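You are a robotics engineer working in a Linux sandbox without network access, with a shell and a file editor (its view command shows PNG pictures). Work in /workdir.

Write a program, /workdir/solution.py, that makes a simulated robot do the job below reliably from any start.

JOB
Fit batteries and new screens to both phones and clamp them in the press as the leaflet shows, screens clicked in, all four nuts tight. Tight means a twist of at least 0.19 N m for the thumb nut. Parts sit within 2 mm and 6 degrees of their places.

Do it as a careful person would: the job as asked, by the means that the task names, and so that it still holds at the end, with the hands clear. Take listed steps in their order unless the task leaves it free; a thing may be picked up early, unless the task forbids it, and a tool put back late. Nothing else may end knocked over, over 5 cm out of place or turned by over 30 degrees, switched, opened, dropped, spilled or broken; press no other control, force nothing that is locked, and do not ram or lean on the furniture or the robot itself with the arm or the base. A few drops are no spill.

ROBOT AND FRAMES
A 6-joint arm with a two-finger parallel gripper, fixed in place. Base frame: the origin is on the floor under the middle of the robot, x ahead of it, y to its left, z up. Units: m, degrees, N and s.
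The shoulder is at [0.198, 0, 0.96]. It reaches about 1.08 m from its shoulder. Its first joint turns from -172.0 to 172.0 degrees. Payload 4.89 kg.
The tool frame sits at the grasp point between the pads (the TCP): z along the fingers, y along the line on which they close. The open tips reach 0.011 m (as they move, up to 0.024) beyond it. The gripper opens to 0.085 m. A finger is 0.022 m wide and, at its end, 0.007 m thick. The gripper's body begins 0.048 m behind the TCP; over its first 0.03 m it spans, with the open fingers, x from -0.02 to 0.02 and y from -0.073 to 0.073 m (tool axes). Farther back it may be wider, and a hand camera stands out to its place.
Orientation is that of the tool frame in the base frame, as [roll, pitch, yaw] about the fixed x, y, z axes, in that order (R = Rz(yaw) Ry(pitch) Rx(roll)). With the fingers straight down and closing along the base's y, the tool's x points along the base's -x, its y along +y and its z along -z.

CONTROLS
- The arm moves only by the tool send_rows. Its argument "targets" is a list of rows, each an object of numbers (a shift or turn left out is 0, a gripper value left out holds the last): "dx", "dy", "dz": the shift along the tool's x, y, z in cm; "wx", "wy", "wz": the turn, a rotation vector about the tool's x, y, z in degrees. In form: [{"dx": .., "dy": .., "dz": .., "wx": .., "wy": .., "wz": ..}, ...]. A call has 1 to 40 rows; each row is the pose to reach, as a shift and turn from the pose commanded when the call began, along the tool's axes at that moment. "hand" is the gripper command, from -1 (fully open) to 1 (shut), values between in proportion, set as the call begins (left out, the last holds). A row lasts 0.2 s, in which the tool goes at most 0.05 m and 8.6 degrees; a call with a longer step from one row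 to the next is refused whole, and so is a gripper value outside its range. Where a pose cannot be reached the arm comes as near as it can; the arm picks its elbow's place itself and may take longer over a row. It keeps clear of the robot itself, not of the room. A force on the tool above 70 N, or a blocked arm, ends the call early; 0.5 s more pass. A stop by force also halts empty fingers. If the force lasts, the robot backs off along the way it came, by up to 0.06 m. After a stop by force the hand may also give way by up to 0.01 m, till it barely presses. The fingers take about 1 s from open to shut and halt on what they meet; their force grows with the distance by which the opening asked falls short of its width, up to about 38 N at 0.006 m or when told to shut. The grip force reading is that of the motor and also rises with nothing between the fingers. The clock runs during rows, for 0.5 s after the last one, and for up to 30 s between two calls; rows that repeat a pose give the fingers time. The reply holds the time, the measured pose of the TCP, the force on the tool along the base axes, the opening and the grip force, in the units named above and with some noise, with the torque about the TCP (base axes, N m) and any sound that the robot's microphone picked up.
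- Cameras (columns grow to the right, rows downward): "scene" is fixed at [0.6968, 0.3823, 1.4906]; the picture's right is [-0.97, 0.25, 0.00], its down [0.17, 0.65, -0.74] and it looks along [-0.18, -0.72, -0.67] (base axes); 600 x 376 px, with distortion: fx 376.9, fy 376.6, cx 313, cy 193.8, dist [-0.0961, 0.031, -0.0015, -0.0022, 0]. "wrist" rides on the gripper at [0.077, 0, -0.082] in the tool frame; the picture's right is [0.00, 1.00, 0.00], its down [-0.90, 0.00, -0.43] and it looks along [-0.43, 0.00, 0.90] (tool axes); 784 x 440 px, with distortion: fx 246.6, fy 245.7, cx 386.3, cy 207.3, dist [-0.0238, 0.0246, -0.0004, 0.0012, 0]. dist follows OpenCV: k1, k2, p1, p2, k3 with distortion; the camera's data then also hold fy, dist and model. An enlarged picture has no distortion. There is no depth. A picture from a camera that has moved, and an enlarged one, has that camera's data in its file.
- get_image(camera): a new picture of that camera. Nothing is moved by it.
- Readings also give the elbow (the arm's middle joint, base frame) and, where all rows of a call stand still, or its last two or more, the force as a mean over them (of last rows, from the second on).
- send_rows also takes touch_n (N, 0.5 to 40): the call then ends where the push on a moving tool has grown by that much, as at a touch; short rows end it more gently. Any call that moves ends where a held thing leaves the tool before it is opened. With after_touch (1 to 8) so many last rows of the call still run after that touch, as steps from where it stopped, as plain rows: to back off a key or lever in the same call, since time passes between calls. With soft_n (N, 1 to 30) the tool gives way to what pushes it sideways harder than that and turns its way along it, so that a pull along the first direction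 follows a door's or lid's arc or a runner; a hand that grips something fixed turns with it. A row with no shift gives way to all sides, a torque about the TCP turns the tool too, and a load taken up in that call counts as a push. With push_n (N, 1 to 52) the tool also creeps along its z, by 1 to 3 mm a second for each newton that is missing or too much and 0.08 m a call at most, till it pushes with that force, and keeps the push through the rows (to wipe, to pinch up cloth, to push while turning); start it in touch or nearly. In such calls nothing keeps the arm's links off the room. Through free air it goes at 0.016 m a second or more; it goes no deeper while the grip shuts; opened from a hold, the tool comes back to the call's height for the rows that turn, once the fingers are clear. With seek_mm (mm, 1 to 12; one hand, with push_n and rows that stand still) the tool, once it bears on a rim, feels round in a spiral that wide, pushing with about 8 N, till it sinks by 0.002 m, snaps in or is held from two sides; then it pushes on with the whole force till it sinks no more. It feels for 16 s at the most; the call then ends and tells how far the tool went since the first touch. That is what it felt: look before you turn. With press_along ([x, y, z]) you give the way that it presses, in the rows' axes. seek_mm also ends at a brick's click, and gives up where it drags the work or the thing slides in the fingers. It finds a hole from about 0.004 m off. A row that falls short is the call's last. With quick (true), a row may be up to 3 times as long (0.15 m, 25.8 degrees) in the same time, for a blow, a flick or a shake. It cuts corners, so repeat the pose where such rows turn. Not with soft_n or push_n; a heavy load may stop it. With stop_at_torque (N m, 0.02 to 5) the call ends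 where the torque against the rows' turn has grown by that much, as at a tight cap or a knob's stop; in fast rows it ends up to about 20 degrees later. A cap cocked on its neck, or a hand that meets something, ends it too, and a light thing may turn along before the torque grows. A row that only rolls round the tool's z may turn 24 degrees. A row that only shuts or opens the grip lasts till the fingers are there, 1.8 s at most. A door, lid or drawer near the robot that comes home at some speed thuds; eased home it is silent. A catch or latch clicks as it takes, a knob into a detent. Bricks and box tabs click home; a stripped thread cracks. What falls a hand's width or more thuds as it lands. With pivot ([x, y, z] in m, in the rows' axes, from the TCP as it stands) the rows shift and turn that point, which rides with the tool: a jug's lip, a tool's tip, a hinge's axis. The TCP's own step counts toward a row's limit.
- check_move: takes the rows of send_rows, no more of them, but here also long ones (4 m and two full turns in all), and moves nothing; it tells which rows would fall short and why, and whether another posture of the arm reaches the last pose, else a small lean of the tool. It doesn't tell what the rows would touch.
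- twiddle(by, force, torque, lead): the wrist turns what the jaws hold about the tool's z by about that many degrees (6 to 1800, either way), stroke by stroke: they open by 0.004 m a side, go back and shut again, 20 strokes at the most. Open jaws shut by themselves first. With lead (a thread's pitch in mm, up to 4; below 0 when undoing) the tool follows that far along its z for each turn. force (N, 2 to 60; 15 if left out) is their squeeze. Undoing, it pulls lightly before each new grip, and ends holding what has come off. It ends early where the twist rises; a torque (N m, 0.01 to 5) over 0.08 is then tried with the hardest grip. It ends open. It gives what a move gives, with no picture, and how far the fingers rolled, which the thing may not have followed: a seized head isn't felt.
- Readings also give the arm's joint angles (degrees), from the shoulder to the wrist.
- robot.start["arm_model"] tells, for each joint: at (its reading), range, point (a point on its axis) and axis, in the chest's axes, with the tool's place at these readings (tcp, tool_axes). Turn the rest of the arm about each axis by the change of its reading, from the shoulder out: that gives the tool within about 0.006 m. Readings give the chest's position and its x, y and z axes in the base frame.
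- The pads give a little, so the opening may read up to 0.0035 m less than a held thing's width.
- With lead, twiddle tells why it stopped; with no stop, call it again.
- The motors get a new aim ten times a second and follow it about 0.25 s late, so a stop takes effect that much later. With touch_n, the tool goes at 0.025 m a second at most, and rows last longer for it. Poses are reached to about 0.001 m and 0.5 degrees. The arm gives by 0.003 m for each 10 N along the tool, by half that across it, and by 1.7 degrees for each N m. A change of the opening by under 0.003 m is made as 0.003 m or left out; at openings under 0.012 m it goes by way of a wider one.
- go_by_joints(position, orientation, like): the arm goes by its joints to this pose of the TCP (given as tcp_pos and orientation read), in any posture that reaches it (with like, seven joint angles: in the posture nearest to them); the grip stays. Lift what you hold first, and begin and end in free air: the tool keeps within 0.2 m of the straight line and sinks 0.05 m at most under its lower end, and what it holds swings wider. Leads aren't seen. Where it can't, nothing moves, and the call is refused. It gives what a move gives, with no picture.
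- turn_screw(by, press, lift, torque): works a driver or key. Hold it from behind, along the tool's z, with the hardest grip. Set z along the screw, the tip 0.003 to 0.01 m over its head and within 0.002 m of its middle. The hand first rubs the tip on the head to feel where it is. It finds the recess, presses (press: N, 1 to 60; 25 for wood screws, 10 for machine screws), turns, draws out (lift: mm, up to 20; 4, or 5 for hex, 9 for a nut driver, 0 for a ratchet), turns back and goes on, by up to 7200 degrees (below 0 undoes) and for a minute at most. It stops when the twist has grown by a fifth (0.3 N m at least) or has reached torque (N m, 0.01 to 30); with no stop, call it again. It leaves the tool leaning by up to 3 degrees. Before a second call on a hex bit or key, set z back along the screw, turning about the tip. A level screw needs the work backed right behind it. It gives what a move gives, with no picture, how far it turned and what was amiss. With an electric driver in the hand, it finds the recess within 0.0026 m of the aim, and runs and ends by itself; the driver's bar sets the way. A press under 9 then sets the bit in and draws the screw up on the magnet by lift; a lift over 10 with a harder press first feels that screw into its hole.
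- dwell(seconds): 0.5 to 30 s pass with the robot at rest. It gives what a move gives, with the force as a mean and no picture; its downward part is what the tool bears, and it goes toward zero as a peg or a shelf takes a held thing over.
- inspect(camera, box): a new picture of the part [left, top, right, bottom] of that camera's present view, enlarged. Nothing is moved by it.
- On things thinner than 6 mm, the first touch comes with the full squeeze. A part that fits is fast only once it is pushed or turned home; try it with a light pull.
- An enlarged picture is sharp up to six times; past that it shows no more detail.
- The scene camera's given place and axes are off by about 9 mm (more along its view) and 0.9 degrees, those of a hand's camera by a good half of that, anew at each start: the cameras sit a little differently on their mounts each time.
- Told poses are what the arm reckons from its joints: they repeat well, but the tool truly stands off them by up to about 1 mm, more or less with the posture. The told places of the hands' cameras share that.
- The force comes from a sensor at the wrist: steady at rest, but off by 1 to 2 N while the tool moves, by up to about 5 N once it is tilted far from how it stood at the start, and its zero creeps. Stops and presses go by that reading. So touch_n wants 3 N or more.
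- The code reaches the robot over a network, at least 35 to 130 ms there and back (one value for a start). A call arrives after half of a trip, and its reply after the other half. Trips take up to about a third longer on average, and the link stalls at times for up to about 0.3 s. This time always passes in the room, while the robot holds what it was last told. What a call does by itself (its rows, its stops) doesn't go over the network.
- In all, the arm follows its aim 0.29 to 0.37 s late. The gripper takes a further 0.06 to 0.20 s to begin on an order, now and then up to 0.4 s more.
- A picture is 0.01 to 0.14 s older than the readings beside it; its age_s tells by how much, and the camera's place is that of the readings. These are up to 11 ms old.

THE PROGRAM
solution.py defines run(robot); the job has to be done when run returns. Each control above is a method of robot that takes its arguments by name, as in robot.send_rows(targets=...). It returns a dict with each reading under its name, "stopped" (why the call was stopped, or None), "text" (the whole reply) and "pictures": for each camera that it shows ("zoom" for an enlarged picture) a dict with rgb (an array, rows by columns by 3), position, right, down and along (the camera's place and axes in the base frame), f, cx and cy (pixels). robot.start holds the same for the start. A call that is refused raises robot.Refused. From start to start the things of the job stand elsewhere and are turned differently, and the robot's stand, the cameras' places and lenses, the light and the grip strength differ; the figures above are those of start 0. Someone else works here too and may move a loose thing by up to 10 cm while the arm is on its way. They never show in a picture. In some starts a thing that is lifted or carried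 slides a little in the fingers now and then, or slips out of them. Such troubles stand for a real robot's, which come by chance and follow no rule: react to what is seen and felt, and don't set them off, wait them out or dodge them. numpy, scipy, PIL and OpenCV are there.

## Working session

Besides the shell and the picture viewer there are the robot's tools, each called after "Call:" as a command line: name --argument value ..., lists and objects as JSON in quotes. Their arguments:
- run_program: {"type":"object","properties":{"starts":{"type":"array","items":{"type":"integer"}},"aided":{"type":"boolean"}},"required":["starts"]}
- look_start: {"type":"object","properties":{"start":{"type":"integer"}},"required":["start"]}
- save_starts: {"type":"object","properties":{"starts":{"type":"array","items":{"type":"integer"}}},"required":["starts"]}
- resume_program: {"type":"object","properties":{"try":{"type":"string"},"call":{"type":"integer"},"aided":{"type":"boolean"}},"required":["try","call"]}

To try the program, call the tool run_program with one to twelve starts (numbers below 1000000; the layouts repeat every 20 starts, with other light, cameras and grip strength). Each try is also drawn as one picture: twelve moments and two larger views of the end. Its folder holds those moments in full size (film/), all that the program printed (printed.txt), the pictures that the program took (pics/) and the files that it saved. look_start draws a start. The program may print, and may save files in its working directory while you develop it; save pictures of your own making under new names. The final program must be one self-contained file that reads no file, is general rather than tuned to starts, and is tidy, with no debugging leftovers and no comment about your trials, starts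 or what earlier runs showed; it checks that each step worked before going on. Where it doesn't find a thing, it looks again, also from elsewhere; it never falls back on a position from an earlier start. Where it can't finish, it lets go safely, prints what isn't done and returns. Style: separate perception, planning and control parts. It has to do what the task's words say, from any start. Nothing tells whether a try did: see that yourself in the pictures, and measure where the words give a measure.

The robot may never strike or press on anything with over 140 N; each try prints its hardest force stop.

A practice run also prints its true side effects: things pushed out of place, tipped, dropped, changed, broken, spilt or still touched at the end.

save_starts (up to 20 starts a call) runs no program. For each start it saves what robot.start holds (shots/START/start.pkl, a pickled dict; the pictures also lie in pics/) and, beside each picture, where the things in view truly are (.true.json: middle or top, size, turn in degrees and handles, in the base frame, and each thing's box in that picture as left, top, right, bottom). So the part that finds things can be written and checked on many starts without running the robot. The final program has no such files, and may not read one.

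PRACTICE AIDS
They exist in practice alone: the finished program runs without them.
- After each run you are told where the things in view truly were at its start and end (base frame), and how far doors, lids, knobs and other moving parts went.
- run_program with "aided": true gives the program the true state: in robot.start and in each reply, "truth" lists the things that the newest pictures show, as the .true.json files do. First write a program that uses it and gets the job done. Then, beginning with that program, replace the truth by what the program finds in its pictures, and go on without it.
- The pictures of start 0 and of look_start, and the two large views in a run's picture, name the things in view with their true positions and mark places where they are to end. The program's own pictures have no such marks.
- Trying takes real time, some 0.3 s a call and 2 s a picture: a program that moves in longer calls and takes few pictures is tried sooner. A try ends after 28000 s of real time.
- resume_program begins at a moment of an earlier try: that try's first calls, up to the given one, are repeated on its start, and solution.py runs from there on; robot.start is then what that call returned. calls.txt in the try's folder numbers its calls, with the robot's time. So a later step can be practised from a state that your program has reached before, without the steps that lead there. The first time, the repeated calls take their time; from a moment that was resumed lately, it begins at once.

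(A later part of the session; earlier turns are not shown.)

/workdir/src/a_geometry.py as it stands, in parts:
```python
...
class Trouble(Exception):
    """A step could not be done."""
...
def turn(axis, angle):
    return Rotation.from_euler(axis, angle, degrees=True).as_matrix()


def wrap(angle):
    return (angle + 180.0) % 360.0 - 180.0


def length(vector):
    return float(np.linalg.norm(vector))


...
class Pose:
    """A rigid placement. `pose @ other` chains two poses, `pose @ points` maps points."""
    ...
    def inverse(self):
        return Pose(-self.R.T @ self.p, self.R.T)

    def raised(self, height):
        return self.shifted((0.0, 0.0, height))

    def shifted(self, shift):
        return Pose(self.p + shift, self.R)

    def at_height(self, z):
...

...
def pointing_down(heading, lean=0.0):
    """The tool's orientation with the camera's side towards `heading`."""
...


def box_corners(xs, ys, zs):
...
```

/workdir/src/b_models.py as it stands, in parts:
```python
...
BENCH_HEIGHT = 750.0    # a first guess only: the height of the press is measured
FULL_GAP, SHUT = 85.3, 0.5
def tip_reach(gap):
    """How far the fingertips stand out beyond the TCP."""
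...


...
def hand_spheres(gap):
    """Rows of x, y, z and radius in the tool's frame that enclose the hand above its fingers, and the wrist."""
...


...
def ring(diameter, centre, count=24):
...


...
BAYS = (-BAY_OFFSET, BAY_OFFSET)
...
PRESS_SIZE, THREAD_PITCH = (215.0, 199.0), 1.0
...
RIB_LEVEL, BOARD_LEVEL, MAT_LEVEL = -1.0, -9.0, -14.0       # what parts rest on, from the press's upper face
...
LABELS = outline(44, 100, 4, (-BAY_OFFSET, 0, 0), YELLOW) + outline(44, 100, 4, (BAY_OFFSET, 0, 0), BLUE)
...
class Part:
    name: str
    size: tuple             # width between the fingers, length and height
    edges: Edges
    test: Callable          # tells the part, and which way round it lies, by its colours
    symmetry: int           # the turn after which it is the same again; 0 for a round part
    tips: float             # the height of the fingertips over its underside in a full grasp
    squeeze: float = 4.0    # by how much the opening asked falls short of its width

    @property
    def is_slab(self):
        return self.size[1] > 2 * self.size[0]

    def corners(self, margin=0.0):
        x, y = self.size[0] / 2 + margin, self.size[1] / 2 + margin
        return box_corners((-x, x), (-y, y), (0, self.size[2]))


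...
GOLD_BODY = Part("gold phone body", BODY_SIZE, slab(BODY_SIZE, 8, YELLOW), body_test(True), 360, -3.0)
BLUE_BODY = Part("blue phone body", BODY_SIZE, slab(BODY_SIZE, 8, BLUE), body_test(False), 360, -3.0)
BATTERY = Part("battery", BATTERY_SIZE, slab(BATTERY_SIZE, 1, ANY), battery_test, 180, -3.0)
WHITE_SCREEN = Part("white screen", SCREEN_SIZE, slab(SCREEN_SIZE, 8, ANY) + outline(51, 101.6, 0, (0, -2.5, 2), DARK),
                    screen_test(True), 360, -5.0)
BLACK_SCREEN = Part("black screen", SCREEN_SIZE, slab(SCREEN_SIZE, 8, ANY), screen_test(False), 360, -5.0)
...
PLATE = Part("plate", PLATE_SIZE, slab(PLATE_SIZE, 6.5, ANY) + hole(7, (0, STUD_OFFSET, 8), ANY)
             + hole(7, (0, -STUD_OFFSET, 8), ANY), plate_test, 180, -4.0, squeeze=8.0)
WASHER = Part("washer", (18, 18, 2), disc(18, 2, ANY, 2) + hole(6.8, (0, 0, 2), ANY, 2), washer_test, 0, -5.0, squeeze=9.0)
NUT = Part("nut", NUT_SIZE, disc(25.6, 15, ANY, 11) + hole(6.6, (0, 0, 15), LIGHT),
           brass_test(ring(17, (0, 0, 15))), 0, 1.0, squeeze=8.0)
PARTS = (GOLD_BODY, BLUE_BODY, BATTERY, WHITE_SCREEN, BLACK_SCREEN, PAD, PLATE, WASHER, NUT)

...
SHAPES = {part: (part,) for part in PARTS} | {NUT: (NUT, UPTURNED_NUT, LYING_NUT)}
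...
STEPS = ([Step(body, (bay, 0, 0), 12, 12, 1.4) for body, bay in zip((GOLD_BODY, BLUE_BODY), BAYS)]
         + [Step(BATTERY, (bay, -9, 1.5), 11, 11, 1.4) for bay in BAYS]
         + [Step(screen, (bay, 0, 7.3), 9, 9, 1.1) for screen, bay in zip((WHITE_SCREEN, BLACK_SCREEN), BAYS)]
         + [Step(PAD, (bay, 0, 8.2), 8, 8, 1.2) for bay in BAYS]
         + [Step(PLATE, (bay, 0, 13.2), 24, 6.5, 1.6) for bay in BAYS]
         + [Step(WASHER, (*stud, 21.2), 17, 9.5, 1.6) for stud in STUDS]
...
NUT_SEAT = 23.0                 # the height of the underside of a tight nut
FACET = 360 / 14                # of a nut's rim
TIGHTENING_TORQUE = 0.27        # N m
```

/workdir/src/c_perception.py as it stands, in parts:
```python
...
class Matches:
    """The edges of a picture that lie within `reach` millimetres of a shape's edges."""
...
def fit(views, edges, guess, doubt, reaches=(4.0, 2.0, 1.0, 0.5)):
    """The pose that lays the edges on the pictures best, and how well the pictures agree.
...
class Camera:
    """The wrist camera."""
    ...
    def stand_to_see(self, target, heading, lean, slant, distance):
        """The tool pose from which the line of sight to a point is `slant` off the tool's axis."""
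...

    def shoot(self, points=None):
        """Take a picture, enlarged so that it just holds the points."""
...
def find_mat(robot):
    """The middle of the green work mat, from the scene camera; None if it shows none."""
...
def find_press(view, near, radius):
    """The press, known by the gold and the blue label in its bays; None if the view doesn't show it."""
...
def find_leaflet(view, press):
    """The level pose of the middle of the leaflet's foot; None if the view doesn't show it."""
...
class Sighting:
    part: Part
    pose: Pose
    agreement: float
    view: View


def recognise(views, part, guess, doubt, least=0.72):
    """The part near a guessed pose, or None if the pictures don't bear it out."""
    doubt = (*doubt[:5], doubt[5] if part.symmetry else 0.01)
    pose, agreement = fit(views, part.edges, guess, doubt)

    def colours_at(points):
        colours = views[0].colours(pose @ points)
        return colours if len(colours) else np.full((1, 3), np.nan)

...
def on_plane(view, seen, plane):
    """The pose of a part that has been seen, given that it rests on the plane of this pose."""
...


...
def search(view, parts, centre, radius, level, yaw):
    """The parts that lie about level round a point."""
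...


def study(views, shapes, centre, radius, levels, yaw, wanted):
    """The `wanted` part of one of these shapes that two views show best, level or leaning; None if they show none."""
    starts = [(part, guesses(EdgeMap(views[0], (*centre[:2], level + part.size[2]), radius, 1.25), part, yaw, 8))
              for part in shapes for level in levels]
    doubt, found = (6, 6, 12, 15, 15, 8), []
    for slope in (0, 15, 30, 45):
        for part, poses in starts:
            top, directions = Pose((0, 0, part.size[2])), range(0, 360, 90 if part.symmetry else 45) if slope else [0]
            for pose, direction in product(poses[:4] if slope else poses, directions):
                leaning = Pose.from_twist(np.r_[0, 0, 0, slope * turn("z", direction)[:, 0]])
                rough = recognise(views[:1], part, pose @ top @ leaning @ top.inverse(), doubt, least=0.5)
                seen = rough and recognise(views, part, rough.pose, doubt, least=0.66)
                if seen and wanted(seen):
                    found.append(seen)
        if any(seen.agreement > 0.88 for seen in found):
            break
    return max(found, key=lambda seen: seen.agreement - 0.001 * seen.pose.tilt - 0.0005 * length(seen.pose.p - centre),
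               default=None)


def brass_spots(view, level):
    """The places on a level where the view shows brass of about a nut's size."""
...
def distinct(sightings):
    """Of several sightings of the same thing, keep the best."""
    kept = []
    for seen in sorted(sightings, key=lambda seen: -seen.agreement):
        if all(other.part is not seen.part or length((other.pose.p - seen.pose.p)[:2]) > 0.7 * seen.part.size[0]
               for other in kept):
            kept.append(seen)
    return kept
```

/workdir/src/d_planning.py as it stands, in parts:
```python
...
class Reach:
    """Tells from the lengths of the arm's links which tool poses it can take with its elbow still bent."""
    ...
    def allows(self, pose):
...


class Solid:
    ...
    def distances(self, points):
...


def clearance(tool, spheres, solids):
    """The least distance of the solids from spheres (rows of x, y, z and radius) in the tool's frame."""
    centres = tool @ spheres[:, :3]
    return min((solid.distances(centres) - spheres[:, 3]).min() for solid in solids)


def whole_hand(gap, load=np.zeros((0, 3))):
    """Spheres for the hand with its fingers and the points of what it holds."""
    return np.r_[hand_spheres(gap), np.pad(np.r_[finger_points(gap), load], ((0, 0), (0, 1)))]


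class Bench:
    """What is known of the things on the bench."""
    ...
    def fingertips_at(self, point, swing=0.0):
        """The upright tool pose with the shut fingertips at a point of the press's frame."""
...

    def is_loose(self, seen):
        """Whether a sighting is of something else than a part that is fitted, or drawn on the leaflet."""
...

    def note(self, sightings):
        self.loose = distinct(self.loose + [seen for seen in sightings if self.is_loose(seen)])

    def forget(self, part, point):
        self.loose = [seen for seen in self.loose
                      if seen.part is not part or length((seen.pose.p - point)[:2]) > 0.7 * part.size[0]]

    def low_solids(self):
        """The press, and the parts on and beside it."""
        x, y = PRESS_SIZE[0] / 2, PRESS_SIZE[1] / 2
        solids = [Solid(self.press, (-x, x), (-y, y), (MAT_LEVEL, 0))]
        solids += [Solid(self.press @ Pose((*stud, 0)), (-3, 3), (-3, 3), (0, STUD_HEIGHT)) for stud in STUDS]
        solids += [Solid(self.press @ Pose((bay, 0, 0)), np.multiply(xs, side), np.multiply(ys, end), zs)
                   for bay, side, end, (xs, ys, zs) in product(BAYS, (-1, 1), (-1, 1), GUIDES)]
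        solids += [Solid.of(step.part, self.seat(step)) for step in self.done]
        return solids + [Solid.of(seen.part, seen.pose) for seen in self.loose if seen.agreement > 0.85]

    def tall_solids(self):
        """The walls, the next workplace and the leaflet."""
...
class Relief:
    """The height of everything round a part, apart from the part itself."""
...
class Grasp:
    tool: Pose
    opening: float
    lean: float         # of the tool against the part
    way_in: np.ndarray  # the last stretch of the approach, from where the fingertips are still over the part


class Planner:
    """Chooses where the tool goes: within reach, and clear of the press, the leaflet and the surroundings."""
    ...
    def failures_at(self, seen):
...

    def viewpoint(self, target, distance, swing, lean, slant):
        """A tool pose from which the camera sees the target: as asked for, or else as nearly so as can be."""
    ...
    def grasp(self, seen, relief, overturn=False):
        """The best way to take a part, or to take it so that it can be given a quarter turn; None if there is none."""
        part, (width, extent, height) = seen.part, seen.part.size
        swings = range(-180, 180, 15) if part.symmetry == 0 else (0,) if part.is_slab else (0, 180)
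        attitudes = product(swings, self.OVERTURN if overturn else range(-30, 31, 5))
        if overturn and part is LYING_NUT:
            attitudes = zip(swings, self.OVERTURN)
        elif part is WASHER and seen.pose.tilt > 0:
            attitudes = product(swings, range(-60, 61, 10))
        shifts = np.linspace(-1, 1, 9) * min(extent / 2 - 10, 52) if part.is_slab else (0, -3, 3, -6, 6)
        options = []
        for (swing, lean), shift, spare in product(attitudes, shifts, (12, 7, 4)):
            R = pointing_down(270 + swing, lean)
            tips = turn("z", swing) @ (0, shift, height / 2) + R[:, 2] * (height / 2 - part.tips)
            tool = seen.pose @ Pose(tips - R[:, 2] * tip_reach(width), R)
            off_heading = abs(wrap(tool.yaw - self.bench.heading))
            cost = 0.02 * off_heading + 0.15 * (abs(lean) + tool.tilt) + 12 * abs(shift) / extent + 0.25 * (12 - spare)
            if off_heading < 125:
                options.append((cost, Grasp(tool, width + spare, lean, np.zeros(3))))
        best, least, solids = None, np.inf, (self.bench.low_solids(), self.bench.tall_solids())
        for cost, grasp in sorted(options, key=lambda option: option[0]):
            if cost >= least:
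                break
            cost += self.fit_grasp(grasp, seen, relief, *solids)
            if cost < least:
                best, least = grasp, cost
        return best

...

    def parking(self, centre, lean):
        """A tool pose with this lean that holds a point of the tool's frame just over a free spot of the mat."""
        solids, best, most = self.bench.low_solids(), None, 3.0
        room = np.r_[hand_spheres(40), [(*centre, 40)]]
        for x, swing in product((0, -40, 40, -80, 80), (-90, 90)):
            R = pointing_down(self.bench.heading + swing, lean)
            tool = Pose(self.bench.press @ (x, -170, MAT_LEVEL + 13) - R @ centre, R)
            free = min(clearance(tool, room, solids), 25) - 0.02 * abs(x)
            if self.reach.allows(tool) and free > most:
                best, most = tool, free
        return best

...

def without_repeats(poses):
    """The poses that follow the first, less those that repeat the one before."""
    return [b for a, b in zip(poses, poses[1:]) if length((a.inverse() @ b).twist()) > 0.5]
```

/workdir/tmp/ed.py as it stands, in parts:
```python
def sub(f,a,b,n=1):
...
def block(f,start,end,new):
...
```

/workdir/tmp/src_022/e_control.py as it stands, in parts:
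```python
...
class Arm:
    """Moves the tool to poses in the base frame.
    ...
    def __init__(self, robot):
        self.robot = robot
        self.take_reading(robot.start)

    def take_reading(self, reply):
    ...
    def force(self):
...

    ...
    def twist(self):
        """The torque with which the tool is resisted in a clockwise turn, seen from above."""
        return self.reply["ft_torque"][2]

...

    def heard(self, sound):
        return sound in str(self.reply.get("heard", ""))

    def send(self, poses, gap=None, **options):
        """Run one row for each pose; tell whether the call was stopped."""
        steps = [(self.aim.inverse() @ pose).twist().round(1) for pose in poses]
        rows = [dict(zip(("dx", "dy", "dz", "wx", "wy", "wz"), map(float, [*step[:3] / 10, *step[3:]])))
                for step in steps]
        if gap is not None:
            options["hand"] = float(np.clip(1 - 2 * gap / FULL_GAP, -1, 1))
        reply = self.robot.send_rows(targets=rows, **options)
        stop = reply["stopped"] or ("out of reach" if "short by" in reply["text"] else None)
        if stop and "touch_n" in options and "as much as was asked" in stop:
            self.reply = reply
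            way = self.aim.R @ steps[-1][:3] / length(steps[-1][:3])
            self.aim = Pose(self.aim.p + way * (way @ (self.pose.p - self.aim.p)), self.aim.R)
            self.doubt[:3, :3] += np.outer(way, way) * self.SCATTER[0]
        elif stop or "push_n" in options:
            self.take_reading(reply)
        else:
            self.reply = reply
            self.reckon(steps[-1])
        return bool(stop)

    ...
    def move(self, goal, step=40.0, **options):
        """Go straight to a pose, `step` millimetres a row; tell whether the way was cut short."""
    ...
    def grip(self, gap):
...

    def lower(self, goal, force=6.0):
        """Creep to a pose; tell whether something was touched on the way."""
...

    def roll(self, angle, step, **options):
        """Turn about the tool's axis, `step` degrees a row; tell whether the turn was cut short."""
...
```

View /workdir/runs/022_start24/film.png

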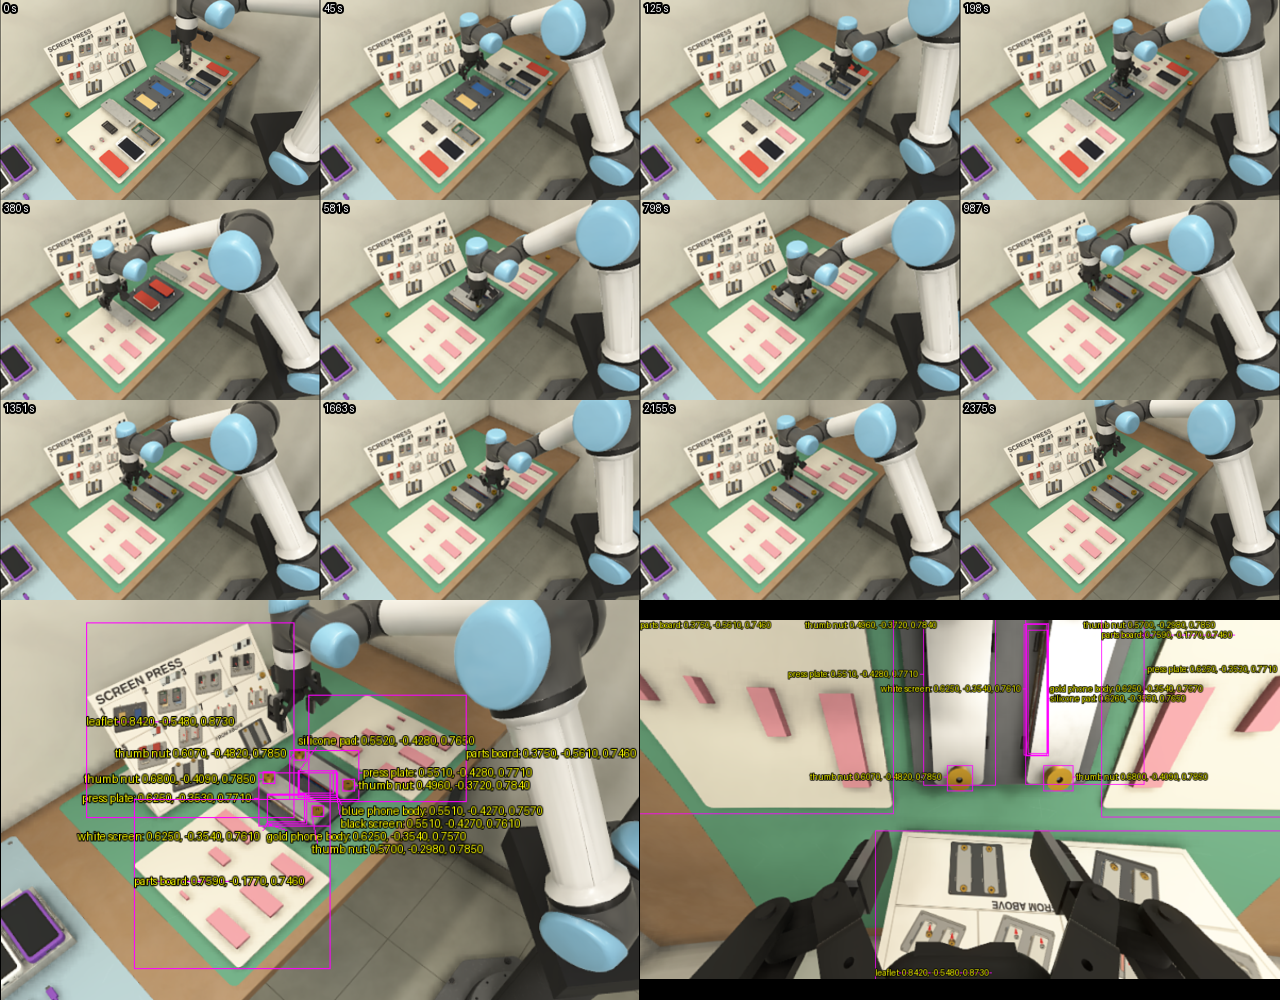

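```bash
cd /workdir/tmp && python3 - <<'E'
from ed import *
# ---- planning
sub('d_planning.py','''def whole_hand(gap, load=np.zeros((0, 3))):''','''NO_LOAD = np.zeros((0, 3))


def whole_hand(gap, load=NO_LOAD):''')
sub('d_planning.py','''def clearance(tool, spheres, solids):
    """The least distance of the solids from spheres (rows of x, y, z and radius) in the tool's frame."""
    centres = tool @ spheres[:, :3]
    return min((solid.distances(centres) - spheres[:, 3]).min() for solid in solids)
''','''def clearance(tool, spheres, solids):
    """The least distance of the solids from spheres (rows of x, y, z and radius) in the tool's frame."""
    centres = tool @ spheres[:, :3]
    return min((solid.distances(centres) - spheres[:, 3]).min() for solid in solids)


def overhang(tool, spheres):
    """How far spheres in the tool's frame reach under the TCP."""
    return (spheres[:, 3] - spheres[:, :3] @ tool.R[2]).max()
''')
sub('d_planning.py','''    def note(self, sightings):''','''    def is_stray(self, seen):
        """Whether a sighting is of a loose part that has not been seen there before."""
        return self.is_loose(seen) and not any(seen.is_at(other) for other in self.loose if other.is_sure)

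    def offset(self, step, seen):
        """The level shift that would bring a part to its place; None unless it lies nearly there."""
        miss = self.seat(step).inverse() @ seen.pose
        aligned = miss.tilt < 10 and (abs(miss.yaw) < 6 or not step.part.symmetry)
        nearly = seen.part is step.part and aligned and length(miss.p[:2]) < 6 and abs(miss.p[2]) < 8
        return (self.seat(step).p - seen.pose.p) * (1, 1, 0) if nearly else None

    def note(self, sightings):''')
block('d_planning.py','    def forget(self, part, point):','    def low_solids','''    def forget(self, seen):
        self.loose = [other for other in self.loose if not seen.is_at(other)]

''')
sub('d_planning.py','for seen in self.loose if seen.agreement > 0.85]','for seen in self.loose if seen.is_sure]')
block('d_planning.py','    def parking(self','def without_repeats','''    def parking(self, load, lean):
        """A tool pose with this lean that holds a load (points in the tool's frame) just over free mat."""
        solids, best, most = self.bench.low_solids(), None, 3.0
        room = np.r_[hand_spheres(60), np.pad(load, ((0, 0), (0, 1)), constant_values=18)]
        for x, swing in product((0, -40, 40, -80, 80), (-90, 90)):
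            tool = Pose(R=pointing_down(self.bench.heading + swing, lean))
            tool = tool.shifted(self.bench.press @ (x, -165, 0) - tool @ load.mean(axis=0))
            tool = tool.at_height(self.bench.press.p[2] + MAT_LEVEL + 5 + overhang(tool, whole_hand(SHUT, load)))
            free = min(clearance(tool, room, solids), 25) - 0.02 * abs(x)
            if self.reach.allows(tool) and free > most:
                best, most = tool, free
        return best

    def travel_height(self, tool, load=NO_LOAD):
        """The height at which the hand and its load pass over all that is on the press."""
        nuts_on = any(step.part is NUT for step in self.bench.done)
        return self.bench.press.p[2] + (56 if nuts_on else 44) + overhang(tool, whole_hand(SHUT, load))

    def route(self, start, goal, load=NO_LOAD):
        """Poses that lead from start to goal, over the press and round the front of the leaflet."""
        bench, height = self.bench, max(self.travel_height(pose, load) for pose in (start, goal))

        def way_out(pose):
            poses = [pose.at_height(max(pose.p[2], height))]
            if bench.leaflet is not None:
                depth = (bench.leaflet.inverse() @ pose.p)[1] + 70 - 0.55 * (poses[0].p[2] - height)
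                if depth > 0:
                    poses.append(poses[0].shifted(-depth * bench.leaflet.R[:, 1]))
            return poses

        if length((goal.p - start.p)[:2]) < 6 and length((start.inverse() @ goal).twist()[3:]) < 6:
            return [goal]
        out, back = way_out(start), way_out(goal)[::-1]
        if abs(wrap(start.yaw - bench.heading) - wrap(goal.yaw - bench.heading)) > 140:
            out.append(Pose((out[-1].p + back[0].p) / 2, pointing_down(bench.heading)))
        return without_repeats([start] + out + back + [goal])

    def low_route(self, start, goal, gap, load):
        """A route that stays low until the hand or its load meets with something."""
        hand, solids = whole_hand(gap, load), self.bench.low_solids() + self.bench.tall_solids()
        poses = [start.at_height(max(start.p[2], self.bench.press.p[2] + 13 + overhang(start, hand)))]
        for corner in self.route(start, goal, load):
            way = [Pose(point, start.R) for point in np.linspace(poses[-1].p, corner.at_height(poses[-1].p[2]).p, 50)]
            free = list(takewhile(lambda pose: clearance(pose, hand, solids) > 5, way))
            poses += free[-1:]
            if len(free) < len(way):
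                break
        return without_repeats([start] + poses + self.route(poses[-1], goal, load))


''')
sub('d_planning.py','''    tool: Pose
    opening: float
''','''    tool: Pose
    held: Pose          # the part in the tool's frame
    opening: float
''')
sub('d_planning.py','''            tool = seen.pose @ Pose(tips - R[:, 2] * tip_reach(width), R)
''','''            tool = seen.pose @ Pose(tips - R[:, 2] * tip_reach(width), R)
            facing = seen.pose @ Pose.level((0, 0, 0), 0 if part.symmetry else swing)
''')
sub('d_planning.py','''Grasp(tool, width + spare, lean, np.zeros(3))))''','''Grasp(tool, facing, width + spare, lean, np.zeros(3))))''')
sub('d_planning.py','''    held: Pose          # the part in the tool's frame
''','''    part: Pose          # with its x axis along the line on which the fingers close
''')
# ---- perception
sub('c_perception.py','''    agreement: float
    view: View
''','''    agreement: float
    view: View

    @property
    def is_sure(self):
        return self.agreement > 0.85

    def is_at(self, other):
        """Whether both sightings are of the same thing in the same place."""
        alike = any(self.part in shapes and other.part in shapes for shapes in SHAPES.values())
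        return alike and length((other.pose.p - self.pose.p)[:2]) < 0.7 * self.part.size[0]
''')
sub('c_perception.py','''        if all(other.part is not seen.part or length((other.pose.p - seen.pose.p)[:2]) > 0.7 * seen.part.size[0]
               for other in kept):''','''        if not any(seen.is_at(other) for other in kept):''')
sub('c_perception.py','''    return max(found, key=lambda seen: seen.agreement - 0.001 * seen.pose.tilt - 0.0005 * length(seen.pose.p - centre),
               default=None)
''','''    best = max(found, key=lambda seen: seen.agreement - 0.001 * seen.pose.tilt - 0.002 * length(seen.pose.p - centre),
               default=None)
    return best and straightened(views, best, yaw)


def straightened(views, seen, yaw):
    """A sighting without the slight tilt that is only noise; a round part that leans gets a level x axis."""
    part, pose = seen.part, seen.pose
    if pose.tilt < (1.5 if part.is_slab else 10):
        level = Pose.level(pose.p, pose.yaw if part.symmetry else yaw)
        pose = fit(views, part.edges, level, (3, 3, 3, 0.001, 0.001, 3 if part.symmetry else 0.001), (2, 1, 0.5))[0]
        pose = Pose.level(pose.p, pose.yaw)
    elif not part.symmetry:
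        pose = pose @ Pose.level((0, 0, 0), np.degrees(np.arctan2(-pose.R[2, 0], pose.R[2, 1])))
    return Sighting(part, pose, seen.agreement, seen.view)
''')
sub('d_planning.py','seen.pose.tilt > 0:','seen.pose.tilt > 5:')
sub('b_models.py','TIGHTENING_TORQUE = 0.27 ','TIGHTENING_TORQUE = 0.25 ')
# ---- control
sub('e_control.py','''        self.robot = robot
        self.take_reading''','''        self.robot = robot
        self.latched = False    # whether the last screen that was heard snapped in, and didn't pop out
        self.take_reading''')
sub('e_control.py','return self.reply["ft_torque"][2]','return -self.reply["ft_torque"][2]')
block('e_control.py','    def heard(self','    def send(','''    def listen(self, reply):
        heard = str(reply.get("heard", ""))
        if "snap" in heard or "pop" in heard:
            self.latched = heard.rfind("snap") > heard.rfind("pop")

''')
sub('e_control.py','''        stop = reply["stopped"] or ("out of reach" if "short by" in reply["text"] else None)
        if stop and "touch_n" in options and "as much as was asked" in stop:''','''        self.listen(reply)
        stop = reply["stopped"] or ("out of reach" if "short by" in reply["text"] else None)
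        if stop and "as much as was asked" in stop and "push_n" not in options and length(steps[-1][:3]) > 0:''')
E
cat >> ../src/e_control.py <<'E'


@dataclass
class Hold:
    """How a part lies in the tool's frame, and the pose that the camera makes out for it then."""
    part: Part
    pose: Pose
    look: Pose

    @property
    def load(self):
        return self.pose @ self.part.corners()


class Hand:
    """Feels, takes, carries and sets down parts."""
    PECKS = [(0, 0), (0, 0)] + [size * turn("z", angle)[:2, 0] for size in (1.0, 2.0) for angle in (90, 270, 0, 180)]

    def __init__(self, arm, camera, planner):
        self.arm, self.camera, self.planner, self.bench = arm, camera, planner, planner.bench

    def go(self, goal, **options):
        """Travel through free air; tell whether the tool got there."""
        return not any(self.arm.move(pose, **options) for pose in self.planner.route(self.arm.aim, goal))

    def touch(self, tool, rise, fall):
        """Set the shut fingertips on what they meet between `rise` over a tool pose and `fall` under it."""
        self.go(tool.at_height(max(tool.p[2] + rise, self.planner.travel_height(tool))), gap=SHUT)
        if self.arm.move(tool.raised(rise), step=5.0, touch_n=5.0):
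            self.arm.move(self.arm.aim.raised(3))
        return self.arm.lower(tool.raised(-fall), force=3.5)

    def feel(self, place, height, doubt=3.0, rub=0.0):
        """By how much the top at a place of the press's frame exceeds a height, after rubbing it in a circle."""
        tool = self.bench.fingertips_at((*place, height))
        if self.touch(tool, doubt + 2, doubt + 3):
            pressing = self.arm.aim.raised(-2.5)
            circle = [pressing.shifted(offset) for offset in ring(2 * rub, 0, 12)] if rub else []
            self.arm.send([pressing] * 2 + circle + circle[:1] + [pressing] * 2)
        felt = self.arm.pose.p[2] - tool.p[2]
        self.arm.move(self.arm.aim.at_height(self.planner.travel_height(tool)))
        return felt

    def click(self, place, height):
        """Press at a place of the press's frame until a screen snaps in; tell whether it did."""
        tool = self.bench.fingertips_at((*place, height))
        if not self.arm.latched and self.touch(tool, 5, 4):
            for _ in range(12):
                if self.arm.latched or self.arm.force[2] > 50:
                    break
                self.arm.send([self.arm.aim.raised(-2)] * 3)
            self.arm.move(tool.raised(15), step=8.0)
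        return self.arm.latched

    def drag(self, seen, shift):
        """Slide a slab along under the shut fingertips."""
        top = seen.pose @ (0, 0, seen.part.size[2])
        if self.touch(Pose(top + (0, 0, tip_reach(0)), pointing_down(self.bench.heading)), 9, 5):
            self.arm.send([self.arm.aim.raised(-1.5)] * 2)
            self.arm.move(self.arm.aim.shifted(shift), step=min(4.5, length(shift) / 3), push_n=6.0, touch_n=18.0)
        self.arm.move(self.arm.aim.raised(15))

    def take(self, seen, grasp, confirm):
        """Take a part that has been seen; return how it lies in the fingers, or None if that failed."""
        part, pose, (width, _, height) = seen.part, grasp.part, seen.part.size
        if not self.go(grasp.tool.shifted(grasp.way_in).raised(8), gap=grasp.opening):
            self.planner.failed.append(grasp.tool)
            return None
        if confirm:
            pose = self.spot(part, pose)[0]
            if pose is None:
                return None
        tool = pose @ grasp.part.inverse() @ grasp.tool
        self.arm.move(tool.shifted(grasp.way_in))
        if self.arm.move(tool, step=2.5, touch_n=5.0):
            self.arm.move(self.arm.aim.raised(max(0.0, tip_reach(width) - tip_reach(grasp.opening) - self.planner.LEEWAY)))
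        if (self.arm.pose.inverse() @ pose @ (0, 0, height / 2))[2] - tip_reach(width) < 0.1 * height + 0.3:
            self.arm.grip(width - part.squeeze)
        if not self.arm.holds or abs(self.arm.gap - width + 1) > 2.5:
            self.arm.grip(grasp.opening)
            self.planner.failed.append(grasp.tool)
            return None
        pose = pose.shifted(-(self.arm.pose.inverse() @ pose.p)[1] * self.arm.pose.R[:, 1])
        resting, look = self.spot(part, pose)
        hold = Hold(part, *(self.arm.pose.inverse() @ (found or pose) for found in (resting, look)))
        self.arm.move(self.arm.aim.raised(12), step=6.0)
        return hold if self.arm.holds else None

    def spot(self, part, pose):
        """Look at a part close by; return its pose on the plane of the pose expected, and the pose as it looks."""
        view = self.camera.shoot(pose @ part.corners(10))
        seen = recognise([view], part, pose, (3, 3, 1, 0.3, 0.3, 3), least=0.55)
        return (on_plane(view, seen, pose), seen.pose) if seen else (None, None)

    def measure(self, hold):
        """Look whether the part has slid in the fingers; return how it lies now."""
        part, view = hold.part, self.camera.shoot(self.arm.pose @ hold.pose @ hold.part.corners(10))
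        best = recognise([view], part, view.tool @ hold.look, (0.5, 0.5, 0.3, 0.3, 0.1, 0.3), least=0.5)
        for shift, pitch in ((0, 0), (6, 0), (-6, 0), (0, 7), (0, -7), (14, 0), (-14, 0), (0, 15), (0, -15)):
            if best and best.is_sure:
                break
            guess = view.tool @ hold.look @ Pose((0, shift, 0), turn("x", pitch))
            seen = recognise([view], part, guess, (1, 5, 2, 4 if part.symmetry else 0.3, 0.1, 0.5), least=0.55)
            if seen and (best is None or seen.agreement > best.agreement + 0.15):
                best = seen
        look = view.tool.inverse() @ best.pose if best else hold.look
        slide = (hold.look.inverse() @ look).twist()
        if length(slide[:3]) < 0.8 and length(slide[3:]) < 1.0:
            return hold
        return Hold(part, look @ hold.look.inverse() @ hold.pose, look)

    def carry(self, hold, tool):
        """Bring the held part over a tool pose, a small part low over the bench; tell whether it is still held."""
        start, load = self.arm.aim, hold.load
        goal = tool.at_height(max(tool.p[2], self.planner.travel_height(tool, load)))
        if hold.part.size[0] < 40:
            poses = self.planner.low_route(start, goal, self.arm.gap, load)
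        else:
            poses = self.planner.route(start, goal, load)
        return not any(self.arm.move(pose, step=25.0) for pose in poses) and self.arm.holds

    def release(self, hold):
        self.arm.grip(hold.part.size[0] + 7)
        self.arm.move(self.arm.aim.raised(25))

    def place(self, step, hold):
        """Set the held part in its place and let go; tell whether it got there in the fingers."""
        seat = self.bench.seat(step)
        if not step.part.symmetry:
            seat = seat @ Pose.level((0, 0, 0), self.bench.heading - (seat @ hold.pose.inverse()).yaw)
        if not self.carry(hold, seat.raised(step.entry) @ hold.pose.inverse()):
            return False
        for offset in self.PECKS if step.on_stud else self.PECKS[:2]:
            hold = self.measure(hold)
            tool = seat @ Pose((*offset, 0)) @ hold.pose.inverse()
            self.arm.move(tool.at_height(max(self.arm.aim.p[2], tool.p[2] + step.entry)))
            if not self.arm.move(tool.raised(step.entry), step=5.0, touch_n=6.0):
                self.arm.lower(tool.raised(-2))
            if not self.arm.holds:
                return False
            if self.arm.pose.p[2] - tool.p[2] < step.slack:
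                self.release(hold)
                return True
            self.arm.move(self.arm.aim.at_height(max(self.arm.aim.p[2], tool.p[2] + step.entry) + 2), step=4.0)
        return False

    def set_down(self, hold, lean):
        """Put the held part on the mat with the tool at this lean, or else where the tool is."""
        tool = self.planner.parking(hold.load, lean)
        if tool is not None and self.carry(hold, tool):
            self.arm.move(tool.raised(4), step=10.0)
        self.let_go()

    def let_go(self):
        """Lower whatever is held until it rests on something, and open."""
        if self.arm.holds:
            self.arm.move(self.arm.aim.raised(-120), step=2.5, touch_n=5.0)
            self.arm.grip(self.arm.gap + 9)
            self.arm.move(self.arm.aim.raised(25))


class Spanner:
    """Turns the thumb nuts with the fingers."""
    OPENING, STROKE = 35.0, 9       # the stroke in facets

    def __init__(self, hand):
        self.hand, self.arm, self.bench = hand, hand.arm, hand.bench
        self.swings = {}            # for each nut, the tool's swing at which the fingers lie on its facets

    def play(self, step, expected):
        """Feel how far a nut stands over the place where it is tight."""
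        return expected + self.hand.feel(step.place[:2], NUT_SEAT + NUT.size[2] + expected)

    def grasp_at(self, step, play, swing):
        return self.bench.fingertips_at((*step.place[:2], NUT_SEAT + play + 4), swing)

    def straddle(self, step, play, swing):
        """Lower the open fingers round a nut, at the swing nearest to this one that meets its facets."""
        swing += wrap((self.swings.get(step, swing) - swing) * 360 / FACET) * FACET / 360
        tool = self.grasp_at(step, play, swing)
        self.hand.go(tool.raised(16), gap=self.OPENING)
        self.arm.move(tool, step=2.5, touch_n=5.0)
        return swing

    def let_go(self, step):
        self.swings[step] = wrap(self.arm.pose.yaw - self.bench.heading)
        self.arm.grip(self.OPENING)

    def spin(self, step, play, facets):
        """Turn a nut by so many of its facets: down while it is free, or up."""
        sense = int(np.sign(facets))
        strokes = [sense * min(self.STROKE, abs(facets) - done) for done in range(0, abs(facets), self.STROKE)]
        swing = self.straddle(step, play, strokes[0] * FACET / 2) if strokes else 0
        for count, stroke in enumerate(strokes):
            if count:
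                self.arm.roll(wrap(self.arm.aim.yaw - self.bench.heading) - swing, 22)
                self.arm.move(self.grasp_at(step, play, swing))
            self.arm.grip(NUT.size[0] - 4 if sense > 0 else SHUT)
            self.arm.roll(stroke * FACET, 22 if sense > 0 else 8, stop_at_torque=0.15 if sense > 0 else 1.0)
            self.let_go(step)
            play -= stroke * FACET / 360 * THREAD_PITCH

    def nip(self, step):
        """Turn a nut on by a facet, or until it is tight; return by how many degrees it went."""
        swing = self.straddle(step, 0.0, FACET / 2)
        idle = self.arm.twist
        self.arm.grip(SHUT)
        tight = self.arm.roll(FACET, 2.2, stop_at_torque=max(0.05, TIGHTENING_TORQUE - (self.arm.twist - idle)))
        self.let_go(step)
        return min(FACET, swing - self.swings[step]) if tight else FACET
E
cat > ../src/f_job.py <<'E'
# ======================================================================================
# Looking round
# ======================================================================================

def look_for_press(arm, camera):
    mat = find_mat(arm.robot)
    bearing = np.degrees(np.arctan2(*(arm.aim.p if mat is None else mat)[1::-1]))
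    arm.move(arm.aim.at_height(max(arm.aim.p[2], BENCH_HEIGHT + 320)), gap=FULL_GAP)
    for swing in (0, -25, 25, -50, 50, -80, 80):
        outwards = turn("z", bearing + swing)[:, 0]
        arm.move(Pose(560 * outwards + (0, 0, BENCH_HEIGHT + 340), pointing_down(bearing + swing + 180, 8)))
        press = find_press(camera.shoot(), (*(650 * outwards[:2]), BENCH_HEIGHT), 450)
        if press is not None:
            return Pose.level(press.p, press.yaw)
    raise Trouble("the press was not found")


class Scout:
    """Takes the camera round the bench."""
    WIDE = [(x, y, 390, 0) for x, y in ((-330, -90), (-330, 140), (0, 100), (330, 140), (330, -90), (0, -100))]
    CLOSE = [(x, y, 290, 25) for x, ys in ((-440, (-130, 60, 250)), (-220, (250, 60, -130)), (0, (-130, 60)),
                                           (220, (-130, 60, 250)), (440, (250, 60, -130))) for y in ys]

    def __init__(self, hand):
        self.hand, self.arm, self.camera, self.bench = hand, hand.arm, hand.camera, hand.bench

    def look_for_leaflet(self):
        for x, lean in ((0, -35), (-80, -27), (80, -27)):
            self.arm.move(self.camera.stand_to_see(self.bench.press @ (x, 220, 70), self.bench.heading, lean, 13, 400))
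            self.bench.leaflet = find_leaflet(self.camera.shoot(), self.bench.press)
            if self.bench.leaflet is not None:
                return
        self.bench.leaflet = self.bench.press @ Pose((0, 140, MAT_LEVEL))      # as near as there is room for it

    def calibrate(self):
        """Look at the press from many places and feel its height, to find where it is and where the camera sits."""
        bench, matches = self.bench, []

        def observe(*stations):
            for x, y, z, swing in stations:
                self.hand.go(bench.fingertips_at((x, y, z), swing), gap=FULL_GAP)
                view = self.camera.shoot(bench.press @ box_corners((-90, 90), (-65, 65), [0]))
                seen = find_press(view, bench.press.p, 130)
                if seen:
                    matches.append(Matches(view, LABELS, seen, 1.0))
            if len(matches) < 4:
                raise Trouble("the press could not be seen well enough")
            bench.press = self.camera.calibrate(matches, bench.press)

        observe((0, 0, 220, 0), (0, 0, 220, -90), (0, 0, 90, -90), (0, 0, 90, 90), (0, 0, 220, 90), (0, -60, 150, 0))
        bench.press = bench.press.raised(self.hand.feel((0, 0), 0.0, doubt=20.0))
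        observe((0, 0, 60, 0), (-52, 60, 45, 0), (52, 60, 45, 0), (52, 0, 45, 0), (-52, 0, 45, 0))

    def look(self, target, distance, points, swing, lean, slant):
        """A picture of the points, from a distance to the target; None if there is no place to take it from."""
        tool = self.hand.planner.viewpoint(target, distance, swing, lean, slant)
        if tool is None or not self.hand.go(tool, gap=FULL_GAP):
            return None
        return self.camera.shoot(points)

    def look_down_on(self, part, pose, margin, swing=0.0, more_slant=0.0):
        """A picture of a part at a pose and a margin round it, taken with the tool upright if that can be."""
        distance = 135 + 0.35 * part.size[1] + 0.6 * max(margin, 25)
        slant = max(0.0, np.degrees(np.arctan2(part.size[1] / 2 + margin, distance)) - 15) + more_slant
        return self.look(pose @ (0, 0, part.size[2]), distance, pose @ part.corners(margin), swing, 0, slant)

    def scan(self, parts, centre, distance, swing, levels=(-5,)):
        """Look over the bench round a point and note the parts of these kinds."""
        press, half = self.bench.press, 0.46 * distance
        ends = Pose.level(centre, press.yaw + swing) @ box_corners([0], (-half, half), [0])
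        view = self.look(centre, distance, ends, swing, 13, 13)
        for level in levels if view else ():
            self.bench.note(search(view, parts, centre, 1.7 * half, press.p[2] + level, press.yaw))
        if view and parts == (NUT,):
            self.bench.note([Sighting(NUT, Pose.level(spot, press.yaw).raised(-10), 0.5, view)
                             for spot in brass_spots(view, press.p[2])])

    def survey(self, parts, stations, enough=lambda: False):
        for x, y, distance, swing in stations:
            if not enough():
                self.scan(parts, self.bench.press @ (x, y, 0), distance, swing)

    def examine(self, part, pose, margin, levels, swing, wanted):
        """Look from two places for a part round a pose, at these levels over it."""
        views = [view for slant in (0, 25) if (view := self.look_down_on(part, pose, margin, swing, slant))]
        if not views:
            return None
        return study(views, SHAPES[part], pose.p, part.size[1] / 2 + margin, pose.p[2] + np.array(levels),
                     self.bench.press.yaw, wanted)

    def inspect(self, step):
        """The part of this step at its place; None if it isn't seen there."""
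        part, seat = step.part, self.bench.seat(step)
        view = self.look_down_on(part, seat, 12)
        seen = view and recognise([view], part, seat, (2, 2, 0.5, 0.5, 0.5, 2), least=0.7)
        return seen or self.examine(part, seat, 15, (0,), 0, self.bench.is_loose)

    def locate(self, step, attempt):
        """A loose part for this step, seen from close by. After a first attempt it is sought under the hand."""
        bench, part, swing = self.bench, step.part, (0, 0, 0, 45, -45)[attempt % 5]
        spot = Pose.level(self.arm.pose.p if attempt else bench.seat(step).p, bench.press.yaw).at_height(bench.press.p[2])

        def rumours():
            return [seen for seen in bench.loose if seen.part in SHAPES[part]]

        def follow(rumour):
            bench.forget(rumour)
            seen = self.examine(part, rumour.pose, 25, (0,), swing, bench.is_loose)
            if seen:
                bench.forget(seen)
            return seen

        if attempt:
            stray = self.examine(part, spot, 90, (-10, 4, 20), swing, bench.is_stray)
            if stray and (seen := follow(stray) or stray):
                return seen
            self.scan((part,), spot.p, 330, 0, levels=(MAT_LEVEL, RIB_LEVEL, 14))
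        for stations in (self.WIDE, self.CLOSE, self.WIDE, ()):
            while rumours():
                seen = follow(min(rumours(), key=lambda seen: length(seen.pose.p - spot.p) + 150 * (not seen.is_sure)))
                if seen:
                    return seen
            self.survey((part,), stations, enough=lambda: any(seen.is_sure for seen in rumours()))
        raise Trouble(f"no {part.name} was found")


# ======================================================================================
# The job
# ======================================================================================

class Job:
    ATTEMPTS = 12
    PAIRS = (STEPS[-4:-2], STEPS[-2:])      # the nuts of each plate

    def __init__(self, robot):
        self.robot, self.arm = robot, Arm(robot)
        self.camera = Camera(robot, self.arm)
        self.bench = self.planner = self.hand = self.scout = self.spanner = None
        self.to_do = [f"fit the {step}" for step in STEPS] + [f"tighten the {step}" for step in STEPS[-4:]]

    def set_up(self):
        self.bench = Bench(look_for_press(self.arm, self.camera))
        self.planner = Planner(Reach(self.robot.start), self.camera, self.bench)
        self.hand = Hand(self.arm, self.camera, self.planner)
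        self.scout, self.spanner = Scout(self.hand), Spanner(self.hand)
        self.scout.look_for_leaflet()
        self.scout.calibrate()
        self.scout.survey(PARTS, Scout.WIDE)

    def assemble(self):
        for step in STEPS:
            self.fit_part(step)
            self.bench.done.append(step)
            self.to_do.pop(0)

    def fit_part(self, step):
        placed, before = False, None
        if step.part in SCREENS:
            self.arm.latched = False
        for attempt in range(self.ATTEMPTS):
            seen = self.scout.locate(step, attempt)
            fell_into_place = not placed and self.bench.offset(step, seen) is not None
            unmoved = before is not None and length(seen.pose.p - before.pose.p) < 3
            placed, before = fell_into_place or self.bring(step, seen, confirm=not unmoved), seen
            if placed and self.settle(step):
                return
        raise Trouble(f"the {step} could not be fitted")

    def bring(self, step, seen, confirm):
        """Take a part to its place, or else make it lie better for the next attempt; tell whether it was placed."""
        planner, relief = self.planner, Relief(self.bench, seen, seen.view)
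        overturn = seen.part is not step.part and planner.grasp(seen, relief, overturn=True)
        grasp = overturn or planner.grasp(seen, relief)
        if seen.part.is_slab and (grasp is None or planner.failures_at(seen) >= 2):
            self.free(seen)
            return False
        hold = grasp and self.hand.take(seen, grasp, confirm and abs(grasp.lean) <= 30)
        if not hold:
            return False
        if seen.part is step.part and abs(grasp.lean) <= 30 and self.hand.place(step, hold):
            return True
        if self.arm.holds:
            self.hand.set_down(hold, sum(planner.OVERTURN) - grasp.lean if overturn else np.clip(grasp.lean, -35, 55))
        return False

    def free(self, seen):
        """Drag a slab to where the fingers can get at it."""
        view = self.scout.look_down_on(seen.part, seen.pose, 130) or seen.view
        shift = self.planner.drag(seen, Relief(self.bench, seen, view))
        self.planner.failed.clear()
        if shift is not None:
            self.hand.drag(seen, shift)

    def settle(self, step):
        """Check by eye and by touch that a part is home, and ease it in if it nearly is; tell whether it is."""
        part, rubbed = step.part, False
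        for _ in range(4):
            seen = self.scout.inspect(step)
            shift = self.bench.offset(step, seen) if seen else np.zeros(3) if step.on_stud else None
            if shift is None:
                return False
            if length(shift) > step.tolerance and not step.on_stud:
                self.hand.drag(seen, shift)
            elif part in SCREENS:
                return self.hand.click(*step.probe)
            elif abs(error := self.hand.feel(*step.probe)) < (0.35 if step.may_catch and not rubbed else 0.65):
                return True
            elif error > 0 and step.may_catch:
                self.hand.feel(*step.probe, rub=2.0)
                rubbed = True
            else:
                return False
        return False

    def clamp(self):
        for pair in self.PAIRS:
            for _ in range(3):
                self.run_down(pair)
                leader = self.tighten(pair)
                if self.arm.latched:
                    break
                self.ease_off(pair, leader)
            else:
                raise Trouble("a screen keeps popping out under its plate")
            del self.to_do[:2]

    def run_down(self, pair):
        """Spin both nuts of a plate down to the same height, a little short of tight."""
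        facets_per_mm, plays = 360 / FACET / THREAD_PITCH, [pair[0].place[2] - NUT_SEAT] * 2
        for _ in range(5):
            plays = [self.spanner.play(step, play) for step, play in zip(pair, plays)]
            if abs(plays[0] - plays[1]) > 0.35:
                plays = [np.median([play] + [self.spanner.play(step, play) for _ in range(2)]) for step, play in zip(pair, plays)]
            if abs(plays[0] - plays[1]) <= 0.35:
                plays = [np.mean(plays)] * 2
            goal = 1.6 if max(plays) > 2.5 else 0.45
            for step, play in zip(pair, plays):
                self.spanner.spin(step, play, max(0, round((play - goal) * facets_per_mm)))
            if goal < 1:
                return
            plays = [goal] * 2
        raise Trouble(f"the {pair[int(np.argmax(plays))]} or its fellow does not run down")

    def tighten(self, pair):
        """Nip both nuts by turns, the looser one first, until neither gives; return the one that was tight first."""
        turned, k, firm, leader = [FACET, FACET], 0, 0, None
        for _ in range(60):
            turned[k] = self.spanner.nip(pair[k])
            leader = leader or (pair[k] if turned[k] < FACET else None)
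            firm = firm + 1 if turned[k] < 4 else 0
            if firm == 2:
                return leader
            if firm or turned[1 - k] >= turned[k]:
                k = 1 - k
        raise Trouble(f"the {pair[k]} does not get tight")

    def ease_off(self, pair, leader):
        """Loosen a plate that has come down askew, and click the screen under it in again."""
        for step in pair:
            self.spanner.spin(step, 0.0, -18)
        self.hand.click((pair[0].place[0], 0), NUT_SEAT - WASHER.size[2])

    def withdraw(self):
        """Let go of what is held and take the hand clear."""
        if self.hand is not None:
            self.hand.let_go()
            self.hand.go(self.bench.fingertips_at((0, -40, 170)), gap=FULL_GAP)


def run(robot):
    job = Job(robot)
    try:
        job.set_up()
        job.assemble()
        job.clamp()
    except (Trouble, robot.Refused) as trouble:
        print(f"Stopped: {trouble}. Still to do: {'; '.join(job.to_do)}.")
    job.withdraw()
E
python3 - <<'E'
from ed import *
sub('b_models.py','PARTS = (GOLD_BODY,','SCREENS = (WHITE_SCREEN, BLACK_SCREEN)\nPARTS = (GOLD_BODY,')
sub('b_models.py','zip((WHITE_SCREEN, BLACK_SCREEN), BAYS)','zip(SCREENS, BAYS)')
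sub('b_models.py','''    @property
    def probe(self):''','''    @property
    def may_catch(self):
        """Whether the part goes into a close fit, where it can hang on an edge."""
        return self.part in (GOLD_BODY, BLUE_BODY, BATTERY, PLATE)

    @property
    def probe(self):''')
E
cd .. && ./build.sh && python3 -c "import sys; sys.path.insert(0,'tmp'); import sol"
```

```text
(no output)
```

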